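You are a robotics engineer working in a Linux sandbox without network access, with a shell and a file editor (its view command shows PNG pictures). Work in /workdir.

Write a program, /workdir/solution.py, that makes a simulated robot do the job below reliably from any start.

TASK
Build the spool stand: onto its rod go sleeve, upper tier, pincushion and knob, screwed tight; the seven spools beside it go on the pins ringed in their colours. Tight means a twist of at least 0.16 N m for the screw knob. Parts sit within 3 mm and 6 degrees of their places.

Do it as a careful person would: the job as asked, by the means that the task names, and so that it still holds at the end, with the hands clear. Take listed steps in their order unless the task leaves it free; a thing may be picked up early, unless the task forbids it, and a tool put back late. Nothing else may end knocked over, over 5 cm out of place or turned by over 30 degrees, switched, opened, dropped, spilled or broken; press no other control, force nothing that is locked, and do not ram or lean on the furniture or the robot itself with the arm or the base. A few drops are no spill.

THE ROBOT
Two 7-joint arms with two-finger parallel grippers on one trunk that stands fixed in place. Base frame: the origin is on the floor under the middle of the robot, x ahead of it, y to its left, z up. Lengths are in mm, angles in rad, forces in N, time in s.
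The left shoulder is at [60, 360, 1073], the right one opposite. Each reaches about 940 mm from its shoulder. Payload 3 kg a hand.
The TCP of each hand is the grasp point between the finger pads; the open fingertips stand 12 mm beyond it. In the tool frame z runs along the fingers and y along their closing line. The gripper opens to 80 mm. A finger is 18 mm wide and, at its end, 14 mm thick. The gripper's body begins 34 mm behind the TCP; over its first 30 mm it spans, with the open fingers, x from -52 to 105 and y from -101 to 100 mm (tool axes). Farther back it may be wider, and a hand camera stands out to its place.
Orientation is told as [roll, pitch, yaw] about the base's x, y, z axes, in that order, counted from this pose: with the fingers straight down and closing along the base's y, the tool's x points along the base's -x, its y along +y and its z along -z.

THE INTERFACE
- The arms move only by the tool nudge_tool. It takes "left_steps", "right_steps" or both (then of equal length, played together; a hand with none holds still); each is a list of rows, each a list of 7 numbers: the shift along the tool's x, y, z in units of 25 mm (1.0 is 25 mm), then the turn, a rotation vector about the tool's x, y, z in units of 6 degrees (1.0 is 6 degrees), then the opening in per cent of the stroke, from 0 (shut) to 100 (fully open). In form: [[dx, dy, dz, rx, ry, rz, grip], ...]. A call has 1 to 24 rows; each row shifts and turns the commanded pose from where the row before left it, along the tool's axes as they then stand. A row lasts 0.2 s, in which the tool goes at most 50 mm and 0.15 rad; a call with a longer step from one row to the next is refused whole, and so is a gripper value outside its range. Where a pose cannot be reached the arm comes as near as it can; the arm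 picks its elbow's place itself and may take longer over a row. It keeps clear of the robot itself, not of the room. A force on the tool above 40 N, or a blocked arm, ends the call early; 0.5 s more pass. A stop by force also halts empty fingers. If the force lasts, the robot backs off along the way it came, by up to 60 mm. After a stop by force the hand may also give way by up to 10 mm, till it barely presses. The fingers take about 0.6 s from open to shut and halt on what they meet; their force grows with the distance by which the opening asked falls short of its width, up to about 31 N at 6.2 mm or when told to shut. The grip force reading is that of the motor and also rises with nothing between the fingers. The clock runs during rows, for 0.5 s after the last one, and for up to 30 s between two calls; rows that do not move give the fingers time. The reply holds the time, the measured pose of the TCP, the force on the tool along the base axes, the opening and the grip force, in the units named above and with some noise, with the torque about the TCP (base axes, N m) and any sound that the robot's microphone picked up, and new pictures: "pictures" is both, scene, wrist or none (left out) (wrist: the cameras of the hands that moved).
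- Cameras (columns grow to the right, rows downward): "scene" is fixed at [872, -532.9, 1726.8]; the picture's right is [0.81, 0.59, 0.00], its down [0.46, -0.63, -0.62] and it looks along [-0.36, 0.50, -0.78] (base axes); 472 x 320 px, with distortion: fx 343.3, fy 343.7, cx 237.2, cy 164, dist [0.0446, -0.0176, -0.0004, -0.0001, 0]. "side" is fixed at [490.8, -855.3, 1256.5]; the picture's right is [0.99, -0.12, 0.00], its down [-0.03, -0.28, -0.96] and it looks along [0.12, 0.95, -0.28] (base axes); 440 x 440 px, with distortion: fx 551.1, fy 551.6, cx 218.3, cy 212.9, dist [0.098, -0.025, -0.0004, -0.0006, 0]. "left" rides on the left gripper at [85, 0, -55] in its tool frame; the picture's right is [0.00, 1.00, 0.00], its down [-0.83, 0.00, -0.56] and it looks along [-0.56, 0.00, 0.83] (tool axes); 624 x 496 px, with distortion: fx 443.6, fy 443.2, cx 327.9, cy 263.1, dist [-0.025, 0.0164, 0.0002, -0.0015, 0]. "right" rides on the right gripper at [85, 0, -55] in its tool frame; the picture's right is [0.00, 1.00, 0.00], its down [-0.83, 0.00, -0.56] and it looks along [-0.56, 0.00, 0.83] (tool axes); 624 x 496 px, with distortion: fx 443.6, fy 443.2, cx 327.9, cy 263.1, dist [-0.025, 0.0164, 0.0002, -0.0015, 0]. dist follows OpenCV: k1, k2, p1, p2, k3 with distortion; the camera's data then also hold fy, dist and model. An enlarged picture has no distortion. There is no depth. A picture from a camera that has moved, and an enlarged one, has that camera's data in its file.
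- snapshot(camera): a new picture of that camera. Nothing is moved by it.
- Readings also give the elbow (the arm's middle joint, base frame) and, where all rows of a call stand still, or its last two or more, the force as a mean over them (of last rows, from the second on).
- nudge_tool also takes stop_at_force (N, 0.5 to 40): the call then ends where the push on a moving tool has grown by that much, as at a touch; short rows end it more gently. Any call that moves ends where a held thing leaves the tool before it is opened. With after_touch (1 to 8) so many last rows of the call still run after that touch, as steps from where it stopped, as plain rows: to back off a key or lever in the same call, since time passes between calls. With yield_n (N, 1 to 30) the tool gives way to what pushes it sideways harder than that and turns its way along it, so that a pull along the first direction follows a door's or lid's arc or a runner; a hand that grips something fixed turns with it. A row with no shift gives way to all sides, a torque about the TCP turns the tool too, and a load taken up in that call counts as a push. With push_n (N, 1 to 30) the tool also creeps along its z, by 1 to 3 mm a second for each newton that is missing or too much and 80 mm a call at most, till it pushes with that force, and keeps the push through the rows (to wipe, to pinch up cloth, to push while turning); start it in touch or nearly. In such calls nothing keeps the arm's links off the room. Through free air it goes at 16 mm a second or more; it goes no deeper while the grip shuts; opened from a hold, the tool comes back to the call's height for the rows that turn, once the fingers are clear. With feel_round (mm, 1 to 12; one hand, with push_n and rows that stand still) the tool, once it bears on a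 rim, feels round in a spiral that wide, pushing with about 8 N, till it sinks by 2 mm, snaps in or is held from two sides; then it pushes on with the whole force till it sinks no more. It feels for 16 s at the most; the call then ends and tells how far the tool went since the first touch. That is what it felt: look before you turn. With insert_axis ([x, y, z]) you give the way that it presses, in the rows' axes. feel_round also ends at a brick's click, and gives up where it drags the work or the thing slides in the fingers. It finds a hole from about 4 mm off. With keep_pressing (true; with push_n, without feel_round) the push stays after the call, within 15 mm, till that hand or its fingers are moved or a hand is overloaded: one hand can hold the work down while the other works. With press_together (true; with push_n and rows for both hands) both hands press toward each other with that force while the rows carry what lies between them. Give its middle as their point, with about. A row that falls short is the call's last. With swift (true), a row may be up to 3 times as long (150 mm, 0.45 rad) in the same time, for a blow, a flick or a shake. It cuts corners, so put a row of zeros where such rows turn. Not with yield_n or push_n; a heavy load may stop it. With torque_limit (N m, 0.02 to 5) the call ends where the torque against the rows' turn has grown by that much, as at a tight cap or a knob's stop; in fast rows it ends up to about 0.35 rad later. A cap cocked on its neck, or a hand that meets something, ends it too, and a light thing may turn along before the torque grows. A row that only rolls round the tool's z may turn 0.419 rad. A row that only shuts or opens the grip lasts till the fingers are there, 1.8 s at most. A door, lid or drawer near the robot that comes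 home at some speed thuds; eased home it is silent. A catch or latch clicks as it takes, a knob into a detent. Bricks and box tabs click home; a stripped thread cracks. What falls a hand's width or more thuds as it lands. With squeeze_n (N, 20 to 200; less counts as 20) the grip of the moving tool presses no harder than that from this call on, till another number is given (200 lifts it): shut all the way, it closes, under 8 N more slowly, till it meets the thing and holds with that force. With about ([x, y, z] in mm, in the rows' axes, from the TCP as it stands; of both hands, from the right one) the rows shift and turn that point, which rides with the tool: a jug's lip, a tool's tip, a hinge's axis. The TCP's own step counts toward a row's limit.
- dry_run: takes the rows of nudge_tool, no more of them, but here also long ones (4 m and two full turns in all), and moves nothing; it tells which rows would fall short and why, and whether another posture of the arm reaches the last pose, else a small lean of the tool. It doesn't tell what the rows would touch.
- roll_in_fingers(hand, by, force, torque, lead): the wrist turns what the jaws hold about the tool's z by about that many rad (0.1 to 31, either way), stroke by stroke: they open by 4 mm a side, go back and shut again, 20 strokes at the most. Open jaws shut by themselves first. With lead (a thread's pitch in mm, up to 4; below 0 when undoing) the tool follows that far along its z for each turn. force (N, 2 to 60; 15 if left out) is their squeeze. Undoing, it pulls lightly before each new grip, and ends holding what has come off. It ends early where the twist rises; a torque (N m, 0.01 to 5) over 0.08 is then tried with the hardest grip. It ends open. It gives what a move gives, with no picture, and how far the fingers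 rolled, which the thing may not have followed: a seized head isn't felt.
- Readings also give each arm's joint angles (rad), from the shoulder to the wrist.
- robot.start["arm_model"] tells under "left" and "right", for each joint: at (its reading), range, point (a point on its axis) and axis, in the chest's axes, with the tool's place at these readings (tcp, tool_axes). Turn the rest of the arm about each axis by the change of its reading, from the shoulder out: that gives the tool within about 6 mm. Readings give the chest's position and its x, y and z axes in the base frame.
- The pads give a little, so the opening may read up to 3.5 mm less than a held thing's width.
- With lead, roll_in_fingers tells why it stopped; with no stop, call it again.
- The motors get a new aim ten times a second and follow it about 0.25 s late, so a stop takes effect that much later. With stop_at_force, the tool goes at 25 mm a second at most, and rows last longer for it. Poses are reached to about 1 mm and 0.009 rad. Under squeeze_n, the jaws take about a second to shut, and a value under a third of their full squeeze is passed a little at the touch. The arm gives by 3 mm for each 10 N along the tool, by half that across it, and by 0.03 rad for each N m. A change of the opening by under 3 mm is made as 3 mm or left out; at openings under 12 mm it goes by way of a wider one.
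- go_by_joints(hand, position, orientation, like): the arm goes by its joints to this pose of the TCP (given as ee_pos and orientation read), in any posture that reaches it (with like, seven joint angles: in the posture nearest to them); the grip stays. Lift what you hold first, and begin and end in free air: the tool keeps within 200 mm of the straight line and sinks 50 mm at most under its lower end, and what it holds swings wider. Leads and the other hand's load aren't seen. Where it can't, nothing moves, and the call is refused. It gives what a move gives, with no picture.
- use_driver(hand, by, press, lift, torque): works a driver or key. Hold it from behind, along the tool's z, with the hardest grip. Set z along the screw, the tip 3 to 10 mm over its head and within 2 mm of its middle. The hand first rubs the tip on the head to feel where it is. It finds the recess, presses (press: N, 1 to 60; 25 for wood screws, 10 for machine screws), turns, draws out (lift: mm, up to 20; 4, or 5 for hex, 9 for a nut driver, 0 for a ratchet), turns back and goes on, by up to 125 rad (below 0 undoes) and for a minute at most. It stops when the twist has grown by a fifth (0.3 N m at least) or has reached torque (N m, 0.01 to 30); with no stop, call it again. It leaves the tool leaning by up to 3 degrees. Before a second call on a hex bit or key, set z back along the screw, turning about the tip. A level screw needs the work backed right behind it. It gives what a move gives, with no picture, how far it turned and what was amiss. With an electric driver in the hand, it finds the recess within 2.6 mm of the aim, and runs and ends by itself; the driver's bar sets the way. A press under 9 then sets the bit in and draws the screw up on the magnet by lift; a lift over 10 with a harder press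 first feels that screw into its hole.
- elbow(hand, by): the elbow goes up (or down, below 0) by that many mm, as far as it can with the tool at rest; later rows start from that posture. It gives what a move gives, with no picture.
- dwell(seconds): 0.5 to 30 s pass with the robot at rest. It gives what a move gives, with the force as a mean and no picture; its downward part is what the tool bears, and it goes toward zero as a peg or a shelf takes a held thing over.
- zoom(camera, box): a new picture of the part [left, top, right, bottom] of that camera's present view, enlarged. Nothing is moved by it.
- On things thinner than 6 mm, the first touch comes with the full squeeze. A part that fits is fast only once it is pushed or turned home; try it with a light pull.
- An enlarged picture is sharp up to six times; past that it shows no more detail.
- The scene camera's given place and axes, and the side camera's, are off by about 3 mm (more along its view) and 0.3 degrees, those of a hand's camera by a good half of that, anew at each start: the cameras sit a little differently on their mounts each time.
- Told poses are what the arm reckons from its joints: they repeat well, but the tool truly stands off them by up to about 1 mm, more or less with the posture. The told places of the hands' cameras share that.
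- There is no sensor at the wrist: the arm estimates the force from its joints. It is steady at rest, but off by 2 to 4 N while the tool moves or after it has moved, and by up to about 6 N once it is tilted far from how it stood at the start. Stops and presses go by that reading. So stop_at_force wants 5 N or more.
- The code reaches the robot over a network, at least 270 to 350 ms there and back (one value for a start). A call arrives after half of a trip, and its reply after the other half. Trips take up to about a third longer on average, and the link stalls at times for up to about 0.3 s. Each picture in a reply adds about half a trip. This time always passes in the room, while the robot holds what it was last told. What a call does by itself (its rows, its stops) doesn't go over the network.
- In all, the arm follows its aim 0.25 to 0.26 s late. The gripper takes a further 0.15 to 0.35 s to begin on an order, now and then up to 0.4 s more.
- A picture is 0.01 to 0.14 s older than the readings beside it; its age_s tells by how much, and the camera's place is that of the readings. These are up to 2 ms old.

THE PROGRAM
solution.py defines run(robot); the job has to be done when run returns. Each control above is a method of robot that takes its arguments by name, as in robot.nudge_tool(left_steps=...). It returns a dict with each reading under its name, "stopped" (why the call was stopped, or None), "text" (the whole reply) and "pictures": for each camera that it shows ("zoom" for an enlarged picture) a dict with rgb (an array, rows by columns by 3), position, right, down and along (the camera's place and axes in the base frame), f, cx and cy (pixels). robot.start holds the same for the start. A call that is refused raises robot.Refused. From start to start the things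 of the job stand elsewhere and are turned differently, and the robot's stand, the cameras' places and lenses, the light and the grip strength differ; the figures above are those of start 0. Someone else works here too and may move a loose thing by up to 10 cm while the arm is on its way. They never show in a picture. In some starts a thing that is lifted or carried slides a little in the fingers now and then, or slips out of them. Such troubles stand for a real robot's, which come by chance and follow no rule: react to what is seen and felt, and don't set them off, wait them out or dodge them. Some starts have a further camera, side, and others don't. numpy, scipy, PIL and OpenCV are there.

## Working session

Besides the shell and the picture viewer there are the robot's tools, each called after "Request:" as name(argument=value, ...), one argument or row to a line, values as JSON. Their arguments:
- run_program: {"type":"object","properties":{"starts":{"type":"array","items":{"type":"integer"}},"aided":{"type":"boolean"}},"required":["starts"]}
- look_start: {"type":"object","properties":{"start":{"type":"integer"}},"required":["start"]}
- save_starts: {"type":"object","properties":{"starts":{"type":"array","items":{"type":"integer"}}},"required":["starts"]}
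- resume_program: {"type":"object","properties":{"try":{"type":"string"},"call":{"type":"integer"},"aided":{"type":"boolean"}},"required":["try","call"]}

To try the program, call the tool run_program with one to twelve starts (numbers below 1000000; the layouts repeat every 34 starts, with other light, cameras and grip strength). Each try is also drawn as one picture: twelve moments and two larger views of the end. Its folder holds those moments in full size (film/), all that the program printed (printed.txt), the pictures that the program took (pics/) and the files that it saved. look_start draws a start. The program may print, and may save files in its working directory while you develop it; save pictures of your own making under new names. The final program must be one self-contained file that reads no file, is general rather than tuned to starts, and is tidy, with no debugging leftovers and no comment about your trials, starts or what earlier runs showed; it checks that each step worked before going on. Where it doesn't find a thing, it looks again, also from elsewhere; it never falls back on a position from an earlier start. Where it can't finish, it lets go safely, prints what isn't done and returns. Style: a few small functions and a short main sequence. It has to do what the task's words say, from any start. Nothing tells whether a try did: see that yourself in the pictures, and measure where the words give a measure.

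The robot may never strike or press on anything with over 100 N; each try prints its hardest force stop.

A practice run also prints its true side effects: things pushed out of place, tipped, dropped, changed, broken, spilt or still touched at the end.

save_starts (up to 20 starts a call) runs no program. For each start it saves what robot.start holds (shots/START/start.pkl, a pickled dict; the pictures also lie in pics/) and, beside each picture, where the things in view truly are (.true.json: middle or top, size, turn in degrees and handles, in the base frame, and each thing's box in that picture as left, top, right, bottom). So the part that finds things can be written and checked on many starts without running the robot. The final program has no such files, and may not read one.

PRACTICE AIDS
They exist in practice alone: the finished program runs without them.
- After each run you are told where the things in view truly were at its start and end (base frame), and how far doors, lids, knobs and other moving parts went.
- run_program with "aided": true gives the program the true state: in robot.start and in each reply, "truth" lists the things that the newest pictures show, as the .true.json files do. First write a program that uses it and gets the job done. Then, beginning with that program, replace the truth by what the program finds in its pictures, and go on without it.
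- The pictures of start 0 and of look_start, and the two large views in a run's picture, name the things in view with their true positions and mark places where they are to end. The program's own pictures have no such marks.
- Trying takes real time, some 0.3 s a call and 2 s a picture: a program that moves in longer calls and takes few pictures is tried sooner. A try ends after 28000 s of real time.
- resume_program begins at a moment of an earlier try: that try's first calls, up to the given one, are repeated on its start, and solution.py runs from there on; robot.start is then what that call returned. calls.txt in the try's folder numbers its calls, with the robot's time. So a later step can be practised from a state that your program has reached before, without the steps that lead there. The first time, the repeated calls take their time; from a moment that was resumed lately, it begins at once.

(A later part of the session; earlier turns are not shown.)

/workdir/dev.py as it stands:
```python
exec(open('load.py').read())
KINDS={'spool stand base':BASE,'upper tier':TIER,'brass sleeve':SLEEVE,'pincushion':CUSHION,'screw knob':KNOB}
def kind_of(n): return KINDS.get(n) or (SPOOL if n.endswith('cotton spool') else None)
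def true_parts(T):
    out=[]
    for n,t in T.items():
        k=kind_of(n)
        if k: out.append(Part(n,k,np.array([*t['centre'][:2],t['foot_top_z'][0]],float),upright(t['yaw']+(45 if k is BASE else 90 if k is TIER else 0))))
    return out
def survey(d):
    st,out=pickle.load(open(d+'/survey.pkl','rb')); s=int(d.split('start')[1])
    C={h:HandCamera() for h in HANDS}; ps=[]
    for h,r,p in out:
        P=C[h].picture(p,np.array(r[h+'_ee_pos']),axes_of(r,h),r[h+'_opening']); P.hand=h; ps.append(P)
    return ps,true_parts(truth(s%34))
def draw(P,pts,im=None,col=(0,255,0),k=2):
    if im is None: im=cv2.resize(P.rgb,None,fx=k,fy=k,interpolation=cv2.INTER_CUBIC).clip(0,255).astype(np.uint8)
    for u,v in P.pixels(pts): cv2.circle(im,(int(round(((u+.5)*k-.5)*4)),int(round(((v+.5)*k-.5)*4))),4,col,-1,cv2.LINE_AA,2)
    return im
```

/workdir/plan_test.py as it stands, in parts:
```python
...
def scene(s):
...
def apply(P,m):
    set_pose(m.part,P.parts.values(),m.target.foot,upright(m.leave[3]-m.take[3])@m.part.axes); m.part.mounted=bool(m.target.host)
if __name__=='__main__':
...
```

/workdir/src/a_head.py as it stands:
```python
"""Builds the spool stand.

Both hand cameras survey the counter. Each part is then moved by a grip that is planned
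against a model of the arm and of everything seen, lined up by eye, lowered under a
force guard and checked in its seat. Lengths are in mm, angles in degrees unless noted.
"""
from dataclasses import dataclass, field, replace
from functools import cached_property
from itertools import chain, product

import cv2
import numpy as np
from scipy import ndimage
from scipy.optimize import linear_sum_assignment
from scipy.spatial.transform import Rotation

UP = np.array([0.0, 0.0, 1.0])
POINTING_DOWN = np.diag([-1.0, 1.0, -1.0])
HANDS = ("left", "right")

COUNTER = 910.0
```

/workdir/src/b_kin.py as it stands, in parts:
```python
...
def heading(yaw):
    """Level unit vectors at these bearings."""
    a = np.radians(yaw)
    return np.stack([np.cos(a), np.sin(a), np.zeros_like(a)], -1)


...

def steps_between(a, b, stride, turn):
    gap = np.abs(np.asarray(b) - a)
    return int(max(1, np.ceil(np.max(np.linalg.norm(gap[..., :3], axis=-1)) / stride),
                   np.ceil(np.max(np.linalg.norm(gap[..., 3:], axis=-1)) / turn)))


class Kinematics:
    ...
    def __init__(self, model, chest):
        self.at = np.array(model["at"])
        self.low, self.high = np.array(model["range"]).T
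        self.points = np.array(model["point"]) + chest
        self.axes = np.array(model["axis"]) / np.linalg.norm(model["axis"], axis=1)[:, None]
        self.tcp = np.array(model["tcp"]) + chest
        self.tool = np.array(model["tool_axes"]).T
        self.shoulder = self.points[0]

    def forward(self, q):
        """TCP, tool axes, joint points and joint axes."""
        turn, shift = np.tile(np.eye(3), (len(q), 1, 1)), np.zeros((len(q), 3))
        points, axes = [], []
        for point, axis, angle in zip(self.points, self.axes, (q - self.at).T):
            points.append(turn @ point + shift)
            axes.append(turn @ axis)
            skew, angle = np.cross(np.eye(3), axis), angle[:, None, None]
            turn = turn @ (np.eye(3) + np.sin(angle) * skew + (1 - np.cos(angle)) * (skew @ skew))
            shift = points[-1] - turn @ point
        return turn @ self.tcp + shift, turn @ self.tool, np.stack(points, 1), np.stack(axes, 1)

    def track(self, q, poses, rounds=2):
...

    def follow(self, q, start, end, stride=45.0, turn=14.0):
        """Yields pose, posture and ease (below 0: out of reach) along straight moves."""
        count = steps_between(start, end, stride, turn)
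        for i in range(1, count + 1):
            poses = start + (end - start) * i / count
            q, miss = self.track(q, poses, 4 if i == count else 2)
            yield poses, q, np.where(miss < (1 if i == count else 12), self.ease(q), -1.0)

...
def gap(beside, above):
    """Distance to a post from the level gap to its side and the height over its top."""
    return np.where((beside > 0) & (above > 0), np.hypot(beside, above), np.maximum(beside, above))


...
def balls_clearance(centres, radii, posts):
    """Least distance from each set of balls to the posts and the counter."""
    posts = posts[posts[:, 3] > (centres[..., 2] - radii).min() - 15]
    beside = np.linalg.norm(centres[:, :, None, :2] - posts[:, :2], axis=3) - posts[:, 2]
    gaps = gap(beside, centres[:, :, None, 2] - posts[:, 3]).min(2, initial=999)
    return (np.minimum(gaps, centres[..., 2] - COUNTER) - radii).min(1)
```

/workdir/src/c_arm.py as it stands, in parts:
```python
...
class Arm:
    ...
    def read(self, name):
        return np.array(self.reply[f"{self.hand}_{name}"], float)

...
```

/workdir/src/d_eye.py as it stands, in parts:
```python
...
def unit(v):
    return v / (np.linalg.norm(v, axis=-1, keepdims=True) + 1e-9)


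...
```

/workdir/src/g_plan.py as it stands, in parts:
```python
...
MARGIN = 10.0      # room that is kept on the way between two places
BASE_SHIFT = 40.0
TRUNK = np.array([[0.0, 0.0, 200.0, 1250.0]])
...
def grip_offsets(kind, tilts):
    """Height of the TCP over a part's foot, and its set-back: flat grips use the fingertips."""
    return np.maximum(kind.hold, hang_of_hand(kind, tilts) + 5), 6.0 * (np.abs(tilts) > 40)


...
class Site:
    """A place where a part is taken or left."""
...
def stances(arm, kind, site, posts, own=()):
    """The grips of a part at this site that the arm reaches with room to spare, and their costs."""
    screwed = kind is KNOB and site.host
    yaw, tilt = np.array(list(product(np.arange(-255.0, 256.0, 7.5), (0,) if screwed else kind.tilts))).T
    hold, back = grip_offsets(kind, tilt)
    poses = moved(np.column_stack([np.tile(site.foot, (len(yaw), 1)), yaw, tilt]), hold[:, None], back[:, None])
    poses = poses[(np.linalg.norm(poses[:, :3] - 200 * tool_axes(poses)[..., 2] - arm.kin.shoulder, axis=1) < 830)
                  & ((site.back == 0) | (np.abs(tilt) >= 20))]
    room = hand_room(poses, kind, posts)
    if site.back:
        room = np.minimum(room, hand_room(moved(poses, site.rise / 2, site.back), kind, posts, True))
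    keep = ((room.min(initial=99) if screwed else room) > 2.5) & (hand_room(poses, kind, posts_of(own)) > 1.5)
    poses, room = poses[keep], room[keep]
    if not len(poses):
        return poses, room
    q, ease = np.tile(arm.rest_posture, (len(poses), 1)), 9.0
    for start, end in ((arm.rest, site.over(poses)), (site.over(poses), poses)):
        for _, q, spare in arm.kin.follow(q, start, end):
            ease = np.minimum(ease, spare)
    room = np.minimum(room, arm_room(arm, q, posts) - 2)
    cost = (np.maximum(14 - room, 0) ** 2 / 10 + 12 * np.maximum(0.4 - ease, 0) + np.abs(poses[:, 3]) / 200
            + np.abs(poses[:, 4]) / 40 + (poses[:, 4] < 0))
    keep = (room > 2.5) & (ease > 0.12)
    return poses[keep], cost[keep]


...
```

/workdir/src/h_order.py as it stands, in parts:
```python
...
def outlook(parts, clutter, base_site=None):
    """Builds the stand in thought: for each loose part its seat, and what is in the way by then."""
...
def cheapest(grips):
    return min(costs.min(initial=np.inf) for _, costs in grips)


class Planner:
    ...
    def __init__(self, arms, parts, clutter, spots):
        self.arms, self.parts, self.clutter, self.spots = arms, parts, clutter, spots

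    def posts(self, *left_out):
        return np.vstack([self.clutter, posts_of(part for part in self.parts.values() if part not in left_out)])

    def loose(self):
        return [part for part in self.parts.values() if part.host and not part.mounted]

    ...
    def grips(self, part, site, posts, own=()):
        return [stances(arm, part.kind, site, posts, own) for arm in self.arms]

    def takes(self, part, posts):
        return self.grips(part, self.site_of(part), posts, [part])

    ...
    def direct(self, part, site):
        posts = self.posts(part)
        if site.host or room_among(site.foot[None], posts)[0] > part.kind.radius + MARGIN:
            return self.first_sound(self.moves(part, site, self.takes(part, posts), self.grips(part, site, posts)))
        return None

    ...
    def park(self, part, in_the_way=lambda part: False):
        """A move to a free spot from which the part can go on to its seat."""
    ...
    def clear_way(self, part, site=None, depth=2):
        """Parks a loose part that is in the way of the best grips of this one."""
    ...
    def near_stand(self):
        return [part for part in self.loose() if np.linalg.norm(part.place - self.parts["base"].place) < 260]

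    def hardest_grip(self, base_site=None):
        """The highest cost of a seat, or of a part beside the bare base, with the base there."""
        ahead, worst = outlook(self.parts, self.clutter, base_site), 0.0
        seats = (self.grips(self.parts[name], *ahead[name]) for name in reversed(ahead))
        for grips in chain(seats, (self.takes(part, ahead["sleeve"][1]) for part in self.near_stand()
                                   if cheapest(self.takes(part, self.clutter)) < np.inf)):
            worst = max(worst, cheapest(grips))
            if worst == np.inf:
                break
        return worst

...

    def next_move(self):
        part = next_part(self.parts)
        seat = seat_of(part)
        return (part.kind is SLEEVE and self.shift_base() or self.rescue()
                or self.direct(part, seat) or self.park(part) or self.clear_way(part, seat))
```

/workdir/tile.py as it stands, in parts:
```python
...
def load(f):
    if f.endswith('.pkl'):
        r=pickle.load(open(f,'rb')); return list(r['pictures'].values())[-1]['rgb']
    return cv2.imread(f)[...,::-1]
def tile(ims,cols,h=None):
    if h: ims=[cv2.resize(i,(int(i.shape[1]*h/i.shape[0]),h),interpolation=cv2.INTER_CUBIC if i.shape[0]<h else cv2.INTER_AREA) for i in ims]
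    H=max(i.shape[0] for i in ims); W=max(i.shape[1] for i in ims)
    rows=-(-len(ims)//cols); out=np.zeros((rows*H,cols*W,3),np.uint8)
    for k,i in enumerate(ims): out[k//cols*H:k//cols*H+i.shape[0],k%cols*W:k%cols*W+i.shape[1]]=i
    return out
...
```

```bash
cd /workdir && python - <<'E'
p='/workdir/src/b_kin.py'; s=open(p).read()
s=s.replace('''        self.shoulder = self.points[0]
''','''        self.shoulder, self.skews = self.points[0], np.cross(np.eye(3), self.axes[:, None])
''')
s=s.replace('''        turn, shift = np.tile(np.eye(3), (len(q), 1, 1)), np.zeros((len(q), 3))
        points, axes = [], []
        for point, axis, angle in zip(self.points, self.axes, (q - self.at).T):
            points.append(turn @ point + shift)
            axes.append(turn @ axis)
            skew, angle = np.cross(np.eye(3), axis), angle[:, None, None]
            turn = turn @ (np.eye(3) + np.sin(angle) * skew + (1 - np.cos(angle)) * (skew @ skew))
            shift = points[-1] - turn @ point
        return turn @ self.tcp + shift, turn @ self.tool, np.stack(points, 1), np.stack(axes, 1)
''','''        angles = (q - self.at)[..., None, None]
        turn = np.eye(3) + np.sin(angles) * self.skews + (1 - np.cos(angles)) * (self.skews @ self.skews)
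        for joint in range(1, 7):
            turn[:, joint] = turn[:, joint - 1] @ turn[:, joint]
        links = np.einsum("njab,jb->nja", turn, np.diff([*self.points, self.tcp], axis=0))
        ends = self.shoulder + np.cumsum(links, 1)
        return ends[:, -1], turn[:, -1] @ self.tool, ends - links, np.einsum("njab,jb->nja", turn, self.axes)
''')
s=s.replace('''    posts = posts[posts[:, 3] > (centres[..., 2] - radii).min() - 15]
    beside = np.linalg.norm(centres[:, :, None, :2] - posts[:, :2], axis=3) - posts[:, 2]
    gaps = gap(beside, centres[:, :, None, 2] - posts[:, 3]).min(2, initial=999)
    return (np.minimum(gaps, centres[..., 2] - COUNTER) - radii).min(1)
''','''    least = np.full(len(centres), 999.0)
    for (x, y, z), radius in zip(centres.transpose(1, 2, 0)[..., None], radii):
        near = posts[(posts[:, 3] > z.min() - radius - 20) & (posts[:, 0] - posts[:, 2] < x.max() + radius + 20)]
        gaps = gap(np.hypot(x - near[:, 0], y - near[:, 1]) - near[:, 2], z - near[:, 3])
        least = np.minimum(least, np.hstack([gaps, z - COUNTER]).min(1) - radius)
    return least
''')
open(p,'w').write(s)
p='/workdir/src/g_plan.py'; s=open(p).read()
s=s.replace("arm.kin.follow(q, start, end):\n            ease","arm.kin.follow(q, start, end, 90, 22):\n            ease")
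s=s.replace("6.0 * (np.abs(tilts) > 40)","6.0 * (np.abs(tilts) > 32)")
open(p,'w').write(s)
p='/workdir/src/b_kin.py'; s=open(p).read()
s=s.replace("stride=45.0, turn=14.0","stride, turn")
open(p,'w').write(s)
E
cat > t3.py <<'E'
exec(open('t4.py').read().split("if __name__=='__main__':\n  ims")[0])
for s in map(int,sys.argv[1:]):
    P=scene(s); base=P.parts['base']
    print('LAYOUT',s,base.place[:2],' '.join('%s %.0f'%(p.name[:4],cheapest(P.takes(p,P.clutter))) for p in P.loose()))
    toward = [unit((arm.kin.shoulder - base.place) * [1, 1, 0]) for arm in P.arms]
    for site in [None]+[Site(base.place+42*heading(float(b)),5.,turn=0.) for b in (100,140,180,220,260)]:
        t=time.time(); ah=outlook(P.parts,P.clutter,site)
        print('  ',site and (site.foot-base.place)[:2].round(),' '.join('%s %.0f'%(n[:4],cheapest(P.grips(P.parts[n],*ah[n]))) for n in ah),'||',' '.join('%s %.0f'%(p.name[:4],cheapest(P.takes(p,ah['sleeve'][1]))) for p in P.near_stand()),'%.1fs'%(time.time()-t))
E
export OMP_NUM_THREADS=1; python t3.py 14 29 20 31
```

```text
LAYOUT 14 [779. -12.] slee 0 tier 0 pinc 0 red  0 blue 0 yell 0 whit 0 gree 0 oran 0 purp 0 knob 0
   None slee 6 red  12 whit 1 blue 1 yell 1 tier 2 oran 1 purp 7 gree 1 pinc 1 knob inf || tier 0 pinc 0 red  0 blue 0 whit 0 gree 0 oran 0 purp 0 knob 0 1.6s
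   [-7. 41.] slee 6 red  6 whit 2 blue 1 yell 1 tier 2 oran 2 purp 2 gree 1 pinc 1 knob inf || tier 0 pinc 0 red  0 blue 0 whit 2 gree 0 oran 0 purp 0 knob 0 1.6s
   [-32.  27.] slee 6 red  5 whit 1 blue 1 yell 1 tier 2 oran 1 purp 1 gree 1 pinc 0 knob inf || tier 0 pinc 0 red  0 blue 0 whit 0 gree 0 oran 0 purp 0 knob 0 1.6s
   [-42.   0.] slee 6 red  2 whit 1 blue 1 yell 1 tier 2 oran 1 purp 1 gree 1 pinc 0 knob inf || tier 0 pinc 0 red  0 blue 2 whit 0 gree 0 oran 0 purp 0 knob 0 1.7s
   [-32. -27.] slee 6 whit 1 red  2 yell 1 blue 1 tier 2 oran 1 purp 1 gree 1 pinc 0 knob 11 || tier 0 pinc 0 red  0 blue 0 whit 0 gree 0 oran 0 purp 0 knob 2 1.7s
   [ -7. -41.] slee 6 whit 1 red  10 yell 1 blue 1 tier 2 oran 1 purp 2 gree 1 pinc 0 knob inf || tier 0 pinc 0 red  0 blue 0 whit 0 gree 0 oran 0 purp 0 knob inf 1.7s
LAYOUT 29 [753.  29.] slee 0 tier 0 pinc 0 red  0 blue 0 yell 0 whit 0 gree 0 oran 0 purp 0 knob 9
   None slee 6 blue 5 red  1 yell 1 whit 1 tier 2 oran 2 purp 1 gree 1 pinc 0 knob inf || slee 0 pinc 0 red  0 blue 0 yell 0 whit 0 gree 0 oran 0 purp 0 knob inf 1.9s
   [-7. 41.] slee 6 blue 4 red  1 yell 1 whit 1 tier 2 oran 2 purp 1 gree 1 pinc 0 knob 9 || slee 0 pinc 0 red  0 blue 1 yell 0 whit 0 gree 0 oran 0 purp 0 knob inf 1.8s
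   [-32.  27.] slee 6 blue 1 red  1 yell 1 whit 1 tier 2 oran 1 purp 1 gree 1 pinc 0 knob 8 || slee 0 pinc 0 red  0 blue 1 yell 0 whit 0 gree 0 oran 0 purp 0 knob inf 1.8s
   [-42.   0.] slee 6 blue 1 red  1 yell 1 whit 1 tier 2 oran 1 purp 1 gree 1 pinc 0 knob 8 || slee 0 pinc 0 red  0 blue 0 yell 0 whit 0 gree 0 oran 0 purp 0 knob inf 1.9s
   [-32. -27.] slee 6 blue 1 red  1 yell 1 whit 1 tier 2 purp 1 oran 1 gree 1 pinc 0 knob 10 || slee 1 pinc 0 red  0 blue 0 yell 0 whit 0 gree 0 oran 0 purp 0 knob inf 2.1s
   [ -7. -41.] slee 6 blue 1 red  1 yell 1 whit 1 tier 2 purp 1 oran 1 gree 1 pinc 0 knob inf || slee 0 pinc 0 red  0 blue 0 yell 0 whit 0 gree 0 oran 0 purp 0 knob inf 2.0s
LAYOUT 20 [ 725. -122.] slee 0 tier 0 pinc 0 red  0 blue 0 yell 0 whit 0 gree 4 oran 0 purp 0 knob 0
   None slee 6 whit 1 red  1 yell 1 blue 1 tier 2 oran 1 purp 1 gree 1 pinc 0 knob 8 || slee 1 tier 0 pinc 0 red  0 blue 1 whit 0 oran 0 purp 0 1.5s
   [-7. 41.] slee 6 whit 1 red  1 yell 1 blue 1 tier 2 oran 1 purp 1 gree 1 pinc 0 knob 8 || slee 0 tier 0 pinc 0 red  0 blue 1 whit 0 oran 0 purp 0 1.6s
   [-32.  27.] slee 6 whit 1 red  1 yell 1 blue 1 tier 2 oran 1 purp 1 gree 1 pinc 0 knob 8 || slee 0 tier 0 pinc 0 red  0 blue 1 whit 0 oran 0 purp 0 1.6s
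   [-42.   0.] slee 6 whit 1 red  1 yell 1 blue 1 tier 2 oran 1 purp 1 gree 1 pinc 0 knob 8 || slee 1 tier 0 pinc 0 red  0 blue 1 whit 0 oran 0 purp 0 1.5s
   [-32. -27.] slee 6 whit 1 red  1 yell 1 blue 1 tier 2 oran 1 purp 0 gree 1 pinc 0 knob 8 || slee 1 tier 0 pinc 0 red  0 blue 1 whit 0 oran 0 purp 0 1.6s
   [ -7. -41.] slee 6 whit 1 red  2 yell 1 blue 1 tier 2 oran 1 purp 0 gree 1 pinc 0 knob 8 || slee 1 tier 0 pinc 0 red  0 blue 2 whit 0 oran 0 purp 0 1.6s
LAYOUT 31 [792. -84.] slee 0 tier 0 pinc 0 red  0 blue 0 yell 0 whit 0 gree 7 oran 0 purp 0 knob 0
   None slee 6 yell inf blue 1 whit 1 red  1 tier 2 oran 1 purp inf gree 1 pinc 1 knob inf || tier 0 pinc 0 blue 0 whit 0 oran 0 purp 0 1.3s
   [-7. 41.] slee 6 yell 13 blue 1 whit 1 red  1 tier 2 oran 1 purp 4 gree 1 pinc 1 knob inf || tier 0 pinc 0 blue 0 whit 0 oran 0 purp 0 1.3s
   [-32.  27.] slee 6 yell 13 blue 1 whit 1 red  1 tier 2 oran 1 purp 4 gree 1 pinc 0 knob inf || tier 0 pinc 0 blue 0 whit 0 oran 0 purp 0 1.4s
   [-42.   0.] slee 6 yell 13 blue 1 whit 1 red  1 tier 2 oran 1 purp 10 gree 1 pinc 0 knob 9 || tier 0 pinc 0 blue 0 whit 0 oran 0 purp 0 1.4s
   [-32. -27.] slee 6 yell inf blue 1 whit 1 red  1 tier 2 oran 1 purp 12 gree 1 pinc 0 knob 9 || tier 0 pinc 0 blue 0 whit 0 oran 0 purp 0 1.3s
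   [ -7. -41.] slee 6 yell inf blue 1 whit 1 red  1 tier 2 oran 1 purp 15 gree 1 pinc 0 knob inf || tier 0 pinc 0 blue 0 whit 0 oran 0 purp 0 1.3s
```

```bash
cd /workdir && python - <<'E'
p='/workdir/src/h_order.py'; s=open(p).read()
a=s.index('    def hardest_grip'); b=s.index('    def next_move')
s=s[:a]+'''    def hardships(self, base_site=None):
        """The costs of the best grips at the seats, and of the parts beside the bare base."""
        ahead = outlook(self.parts, self.clutter, base_site)
        for name in reversed(ahead):
            yield cheapest(self.grips(self.parts[name], *ahead[name]))
        for part in self.near_stand():
            yield min(cheapest(self.takes(part, ahead["sleeve"][1])), 90)

    def shift_base(self):
        """Draws the base a little nearer where the job can't be done as it stands."""
        base = self.parts["base"]
        if self.base_settled or max(self.hardships()) < 16:
            self.base_settled = True
            return None
        toward = [unit((arm.kin.shoulder - base.place) * [1, 1, 0]) for arm in self.arms]
        best, least = None, sum(self.hardships()) - 10
        for turn, way in product((0.0, -22.5, 22.5), (*toward, sum(toward))):
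            site = Site(base.place + BASE_SHIFT * unit(way), 5.0, turn=turn)
            totals = list(takewhile(lambda total: total < least, accumulate(self.hardships(site), initial=abs(turn) / 5)))
            if len(totals) > len(self.loose()) + len(self.near_stand()):
                best, least = site, totals[-1]
        self.base_settled = best is None
        return best and (self.direct(base, best) or self.clear_way(base, best))

    def rescue(self):
        """Parks a part that the growing stand would make hard to reach."""
        ahead = outlook(self.parts, self.clutter)
        for part in self.near_stand():
            later = cheapest(self.takes(part, ahead[part.name][1]))
            if later > 9 and later > cheapest(self.takes(part, self.posts(*self.loose()))) + 4:
                if move := self.park(part) or self.clear_way(part):
                    return move
        return None

'''+s[b:]
s=s.replace("self.arms, self.parts, self.clutter, self.spots = arms, parts, clutter, spots\n","self.arms, self.parts, self.clutter, self.spots = arms, parts, clutter, spots\n        self.base_settled = False\n")
open(p,'w').write(s)
p='/workdir/src/a_head.py'; s=open(p).read()
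s=s.replace('import chain, product','import accumulate, product, takewhile')
open(p,'w').write(s)
p='/workdir/src/g_plan.py'; s=open(p).read()
s=s.replace('BASE_SHIFT = 40.0','BASE_SHIFT = 43.0')
open(p,'w').write(s)
p='/workdir/plan_test.py'; s=open(p).read()
s=s.replace("m.part.mounted=bool(m.target.host)","m.part.mounted=bool(m.target.host); P.base_settled|=m.part.kind is BASE")
open(p,'w').write(s)
E
export OMP_NUM_THREADS=1; (timeout 1500 python plan_test.py $(seq 0 16) > o1.txt 2>&1 &) ; (timeout 1500 python plan_test.py $(seq 17 33) > o2.txt 2>&1 &) ; python - <<'E'
import pickle,glob
print(glob.glob('/workdir/runs/00[5-8]*/*.pkl'))
E
cat runs/008_start8/printed.txt | cut -c1-400 | head -30
```

```text
['/workdir/runs/008_start8/kz.pkl', '/workdir/runs/008_start8/knob_pre.pkl', '/workdir/runs/008_start8/knob_hover.pkl', '/workdir/runs/008_start8/kz1.pkl', '/workdir/runs/008_start8/k3.pkl', '/workdir/runs/008_start8/kz3.pkl', '/workdir/runs/008_start8/kz0.pkl', '/workdir/runs/008_start8/k2.pkl', '/workdir/runs/008_start8/kz2.pkl', '/workdir/runs/008_start8/k0.pkl', '/workdir/runs/008_start8/k1.pkl', '/workdir/runs/006_start0/s-50.pkl', '/workdir/runs/006_start0/s35.pkl', '/workdir/runs/006_start0/s20.pkl', '/workdir/runs/006_start0/sl-70.pkl', '/workdir/runs/006_start0/s20_pre.pkl', '/workdir/runs/006_start0/s0.pkl', '/workdir/runs/006_start0/s35_pre.pkl', '/workdir/runs/006_start0/sl-70_pre.pkl', '/workdir/runs/006_start0/s0_pre.pkl', '/workdir/runs/006_start0/s-50_pre.pkl', '/workdir/runs/007_start0/sleeve_hover.pkl', '/workdir/runs/007_start0/tier_hover.pkl', '/workdir/runs/007_start0/pincushion_hover.pkl', '/workdir/runs/005_start0/tier_a.pkl', '/workdir/runs/005_start0/tier_b_full.pkl', '/workdir/runs/005_start0/sleeve_a_full.pkl', '/workdir/runs/005_start0/tier_a_full.pkl',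 '/workdir/runs/005_start0/cush_a.pkl', '/workdir/runs/005_start0/base_b_full.pkl', '/workdir/runs/005_start0/pads40.pkl', '/workdir/runs/005_start0/rod_a.pkl', '/workdir/runs/005_start0/cush_a_full.pkl', '/workdir/runs/005_start0/rod_b.pkl', '/workdir/runs/005_start0/base_a.pkl', '/workdir/runs/005_start0/pads0.pkl', '/workdir/runs/005_start0/rod_a_full.pkl', '/workdir/runs/005_start0/base_a_full.pkl', '/workdir/runs/005_start0/rod_b_full.pkl', '/workdir/runs/005_start0/sleeve_a.pkl', '/workdir/runs/005_start0/tier_b.pkl', '/workdir/runs/005_start0/base_b.pkl']
t2.1 right aim [ 631. -313. 1000.] at [630.8, -313.0, 999.4] [0.0, 0.002, 0.0] F [-0.5, -0.3, 1.0] T [0.27, -0.12, 0.17] op 79.9 0.1 stop None
t3.7 right aim None at [630.8, -312.9, 999.5] [0.0, 0.0, 0.0] F [0.3, 0.1, 0.7] T [0.18, -0.01, 0.08] op 43.9 0.0 stop None
t6.1 right aim [ 631. -313.  925.] at [631.3, -312.8, 925.3] [0.0, 0.0, -0.002] F [0.0, 1.2, 1.3] T [-0.02, 0.14, -0.15] op 43.9 0.2 stop None
t8.0 right aim None at [631.4, -312.8, 925.4] [0.0, 0.0, -0.002] F [0.1, 1.2, 1.2] T [-0.02, 0.15, -0.15] op 29.2 26.4 stop None
    TRUTH [631.0, -313.0, 920.0] 0 84.0 [910.0, 929.0]
t10.0 right aim [ 631. -313. 1115.] at [630.2, -313.1, 1115.3] [0.0, 0.0, -0.002] F [0.1, 1.3, 0.5] T [0.1, -0.03, 0.0] op 29.2 25.7 stop None
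t12.3 right aim [ 643.  -47. 1115.] at [641.8, -46.5, 1114.4] [0.0, 0.0, 0.445] F [0.0, 0.1, -1.0] T [0.27, 0.0, 0.06] op 29.2 26.0 stop None
    TRUTH [642.0, -47.0, 1108.0] 0 110.0 [1099.0, 1118.0]
t14.0 right aim [ 643.  -47. 1101.] at [643.0, -47.0, 1101.0] [0.002, 0.0, 0.434] F [0.1, 0.2, 1.8] T [0.1, 0.06, 0.03] op 29.3 25.9 stop None
t15.0 right aim [ 643.  -47. 1101.] at [643.0, -47.0, 1101.3] [0.002, 0.0, 0.434] F [0.0, 0.2, 1.8] T [0.11, 0.05, 0.03] op 29.3 25.7 stop None
    TRUTH [643.0, -47.0, 1096.0] 0 109.0 [1086.0, 1105.0]
t16.9 right aim [ 643.  -47. 1085.] at [643.5, -46.9, 1093.7] [0.0, 0.0, 0.434] F [1.1, 1.2, 1.3] T [-0.02, 0.01, 0.08] op 29.2 25.8 stop stopped in row 4 (right hand): the force on the tool changed by as much as was asked; the commanded pose now lies on the row's line, as far along as the tool got
     ["stopped in row 4 (right hand): the force on the tool changed by as much as was asked; the commanded pose now lies on the row's line, as far along as the tool got"]
    TRUTH [643.0, -47.0, 1088.0] 0 109.0 [1078.0, 1097.0]
t82.3 right aim None at [643.4, -46.9, 1090.3] [-0.009, 0.007, -1.311] F [0.0, 0.2, -0.2] T [0.03, 0.09, 0.05] op 45.4 0.0 stop None
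     ['fingers rolled: 17.453', 'strokes: 7']
    TRUTH [643.0, -47.0, 1084.0] 0 -172.0 [1075.0, 1094.0]
    TRUTH [643.0, -47.0, 996.0] 0 -87.0 [910.0, 1082.0]
t147.9 right aim None at [643.7, -47.3, 1087.0] [-0.005, 0.009, -1.316] F [-0.2, 0.2, 0.1] T [0.06, -0.12, 0.12] op 45.2 0.1 stop None
     ['fingers rolled: 15.708', 'strokes: 6']
    TRUTH [643.0, -47.0, 1081.0] 0 5.0 [1072.0, 1091.0]
    TRUTH [643.0, -47.0, 996.0] 0 -88.0 [910.0, 1082.0]
t221.5 right aim None at [645.2, -49.3, 1081.4] [0.0, -0.002, 1.613] F [-0.8, 0.0, 1.1] T [0.19, -0.1, -0.13] op 45.0 0.0 stop the twist at the wrist rose to the torque asked for
     ['fingers rolled: 12.636', 'strokes: 7', 'stopped: the twist at the wrist rose to the torque asked for']
    TRUTH [645.0, -48.0, 1080.0] 0 48.0 [1071.0, 1090.0]
    TRUTH [645.0, -48.0, 996.0] 0 -149.0 [910.0, 1082.0]
t251.3 right aim None at [647.1, -50.1, 1079.9] [0.002, -0.007, 1.471] F [0.6, -0.3, 0.5] T [0.17, 0.09, -0.1] op 45.0 0.0 stop the twist at the wrist rose to the torque asked for
     ['fingers rolled: 2.985', 'strokes: 4', 'stopped: the twist at the wrist rose to the torque asked for']
    TRUTH [647.0, -51.0, 1080.0] 0 -111.0 [1071.0, 1090.0]
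    TRUTH [647.0, -51.0, 996.0] 0 52.0 [910.0, 1082.0]
```

```bash
cd /workdir && cat o1.txt o2.txt; cat mk.sh; python - <<'E'
import pickle
d=pickle.load(open('/workdir/runs/008_start8/k0.pkl','rb')); print(type(d), list(d) if isinstance(d,dict) else len(d))
E
```

```text
0 S 14s *purp:L20(2) *knob:L15(15) slee:R-70(9) blue:L10(2) red :R10(2) yell:L10(1) whit:R40(2) tier:L45(3) gree:L0(1) oran:L0(1) purp:L30(2) pinc:R10(1) knob:L0(8)
1 g 12s *slee:R30(14) slee:R-70(9) red :R10(2) blue:L10(2) whit:L10(1) yell:L30(2) tier:R45(4) gree:L30(3) purp:R30(2) oran:L30(2) pinc:R0(0) knob:R0(8)
17 g 10s slee:R-70(10) red :R10(2) blue:L20(2) whit:L10(1) yell:R30(2) tier:R45(4) gree:R45(3) oran:L0(1) purp:L30(2) pinc:R0(0) knob:R0(8)
18 g 10s slee:R-70(9) blue:R30(4) yell:L40(3) red :L20(2) whit:L30(2) tier:R45(4) purp:R30(3) gree:L40(3) oran:L30(2) pinc:R10(1) knob:R0(8)
19 g 10s slee:R-65(15) blue:L10(2) red :R30(2) yell:L10(1) whit:L30(2) tier:R45(4) gree:L10(14) oran:L0(1) purp:L30(2) pinc:R10(1) knob:L0(10)
#!/bin/bash
cat /workdir/lib.py "$1" > /workdir/solution.py
<class 'dict'> ['stopped', 'text', 'taken', 'truth', 'pictures']
```

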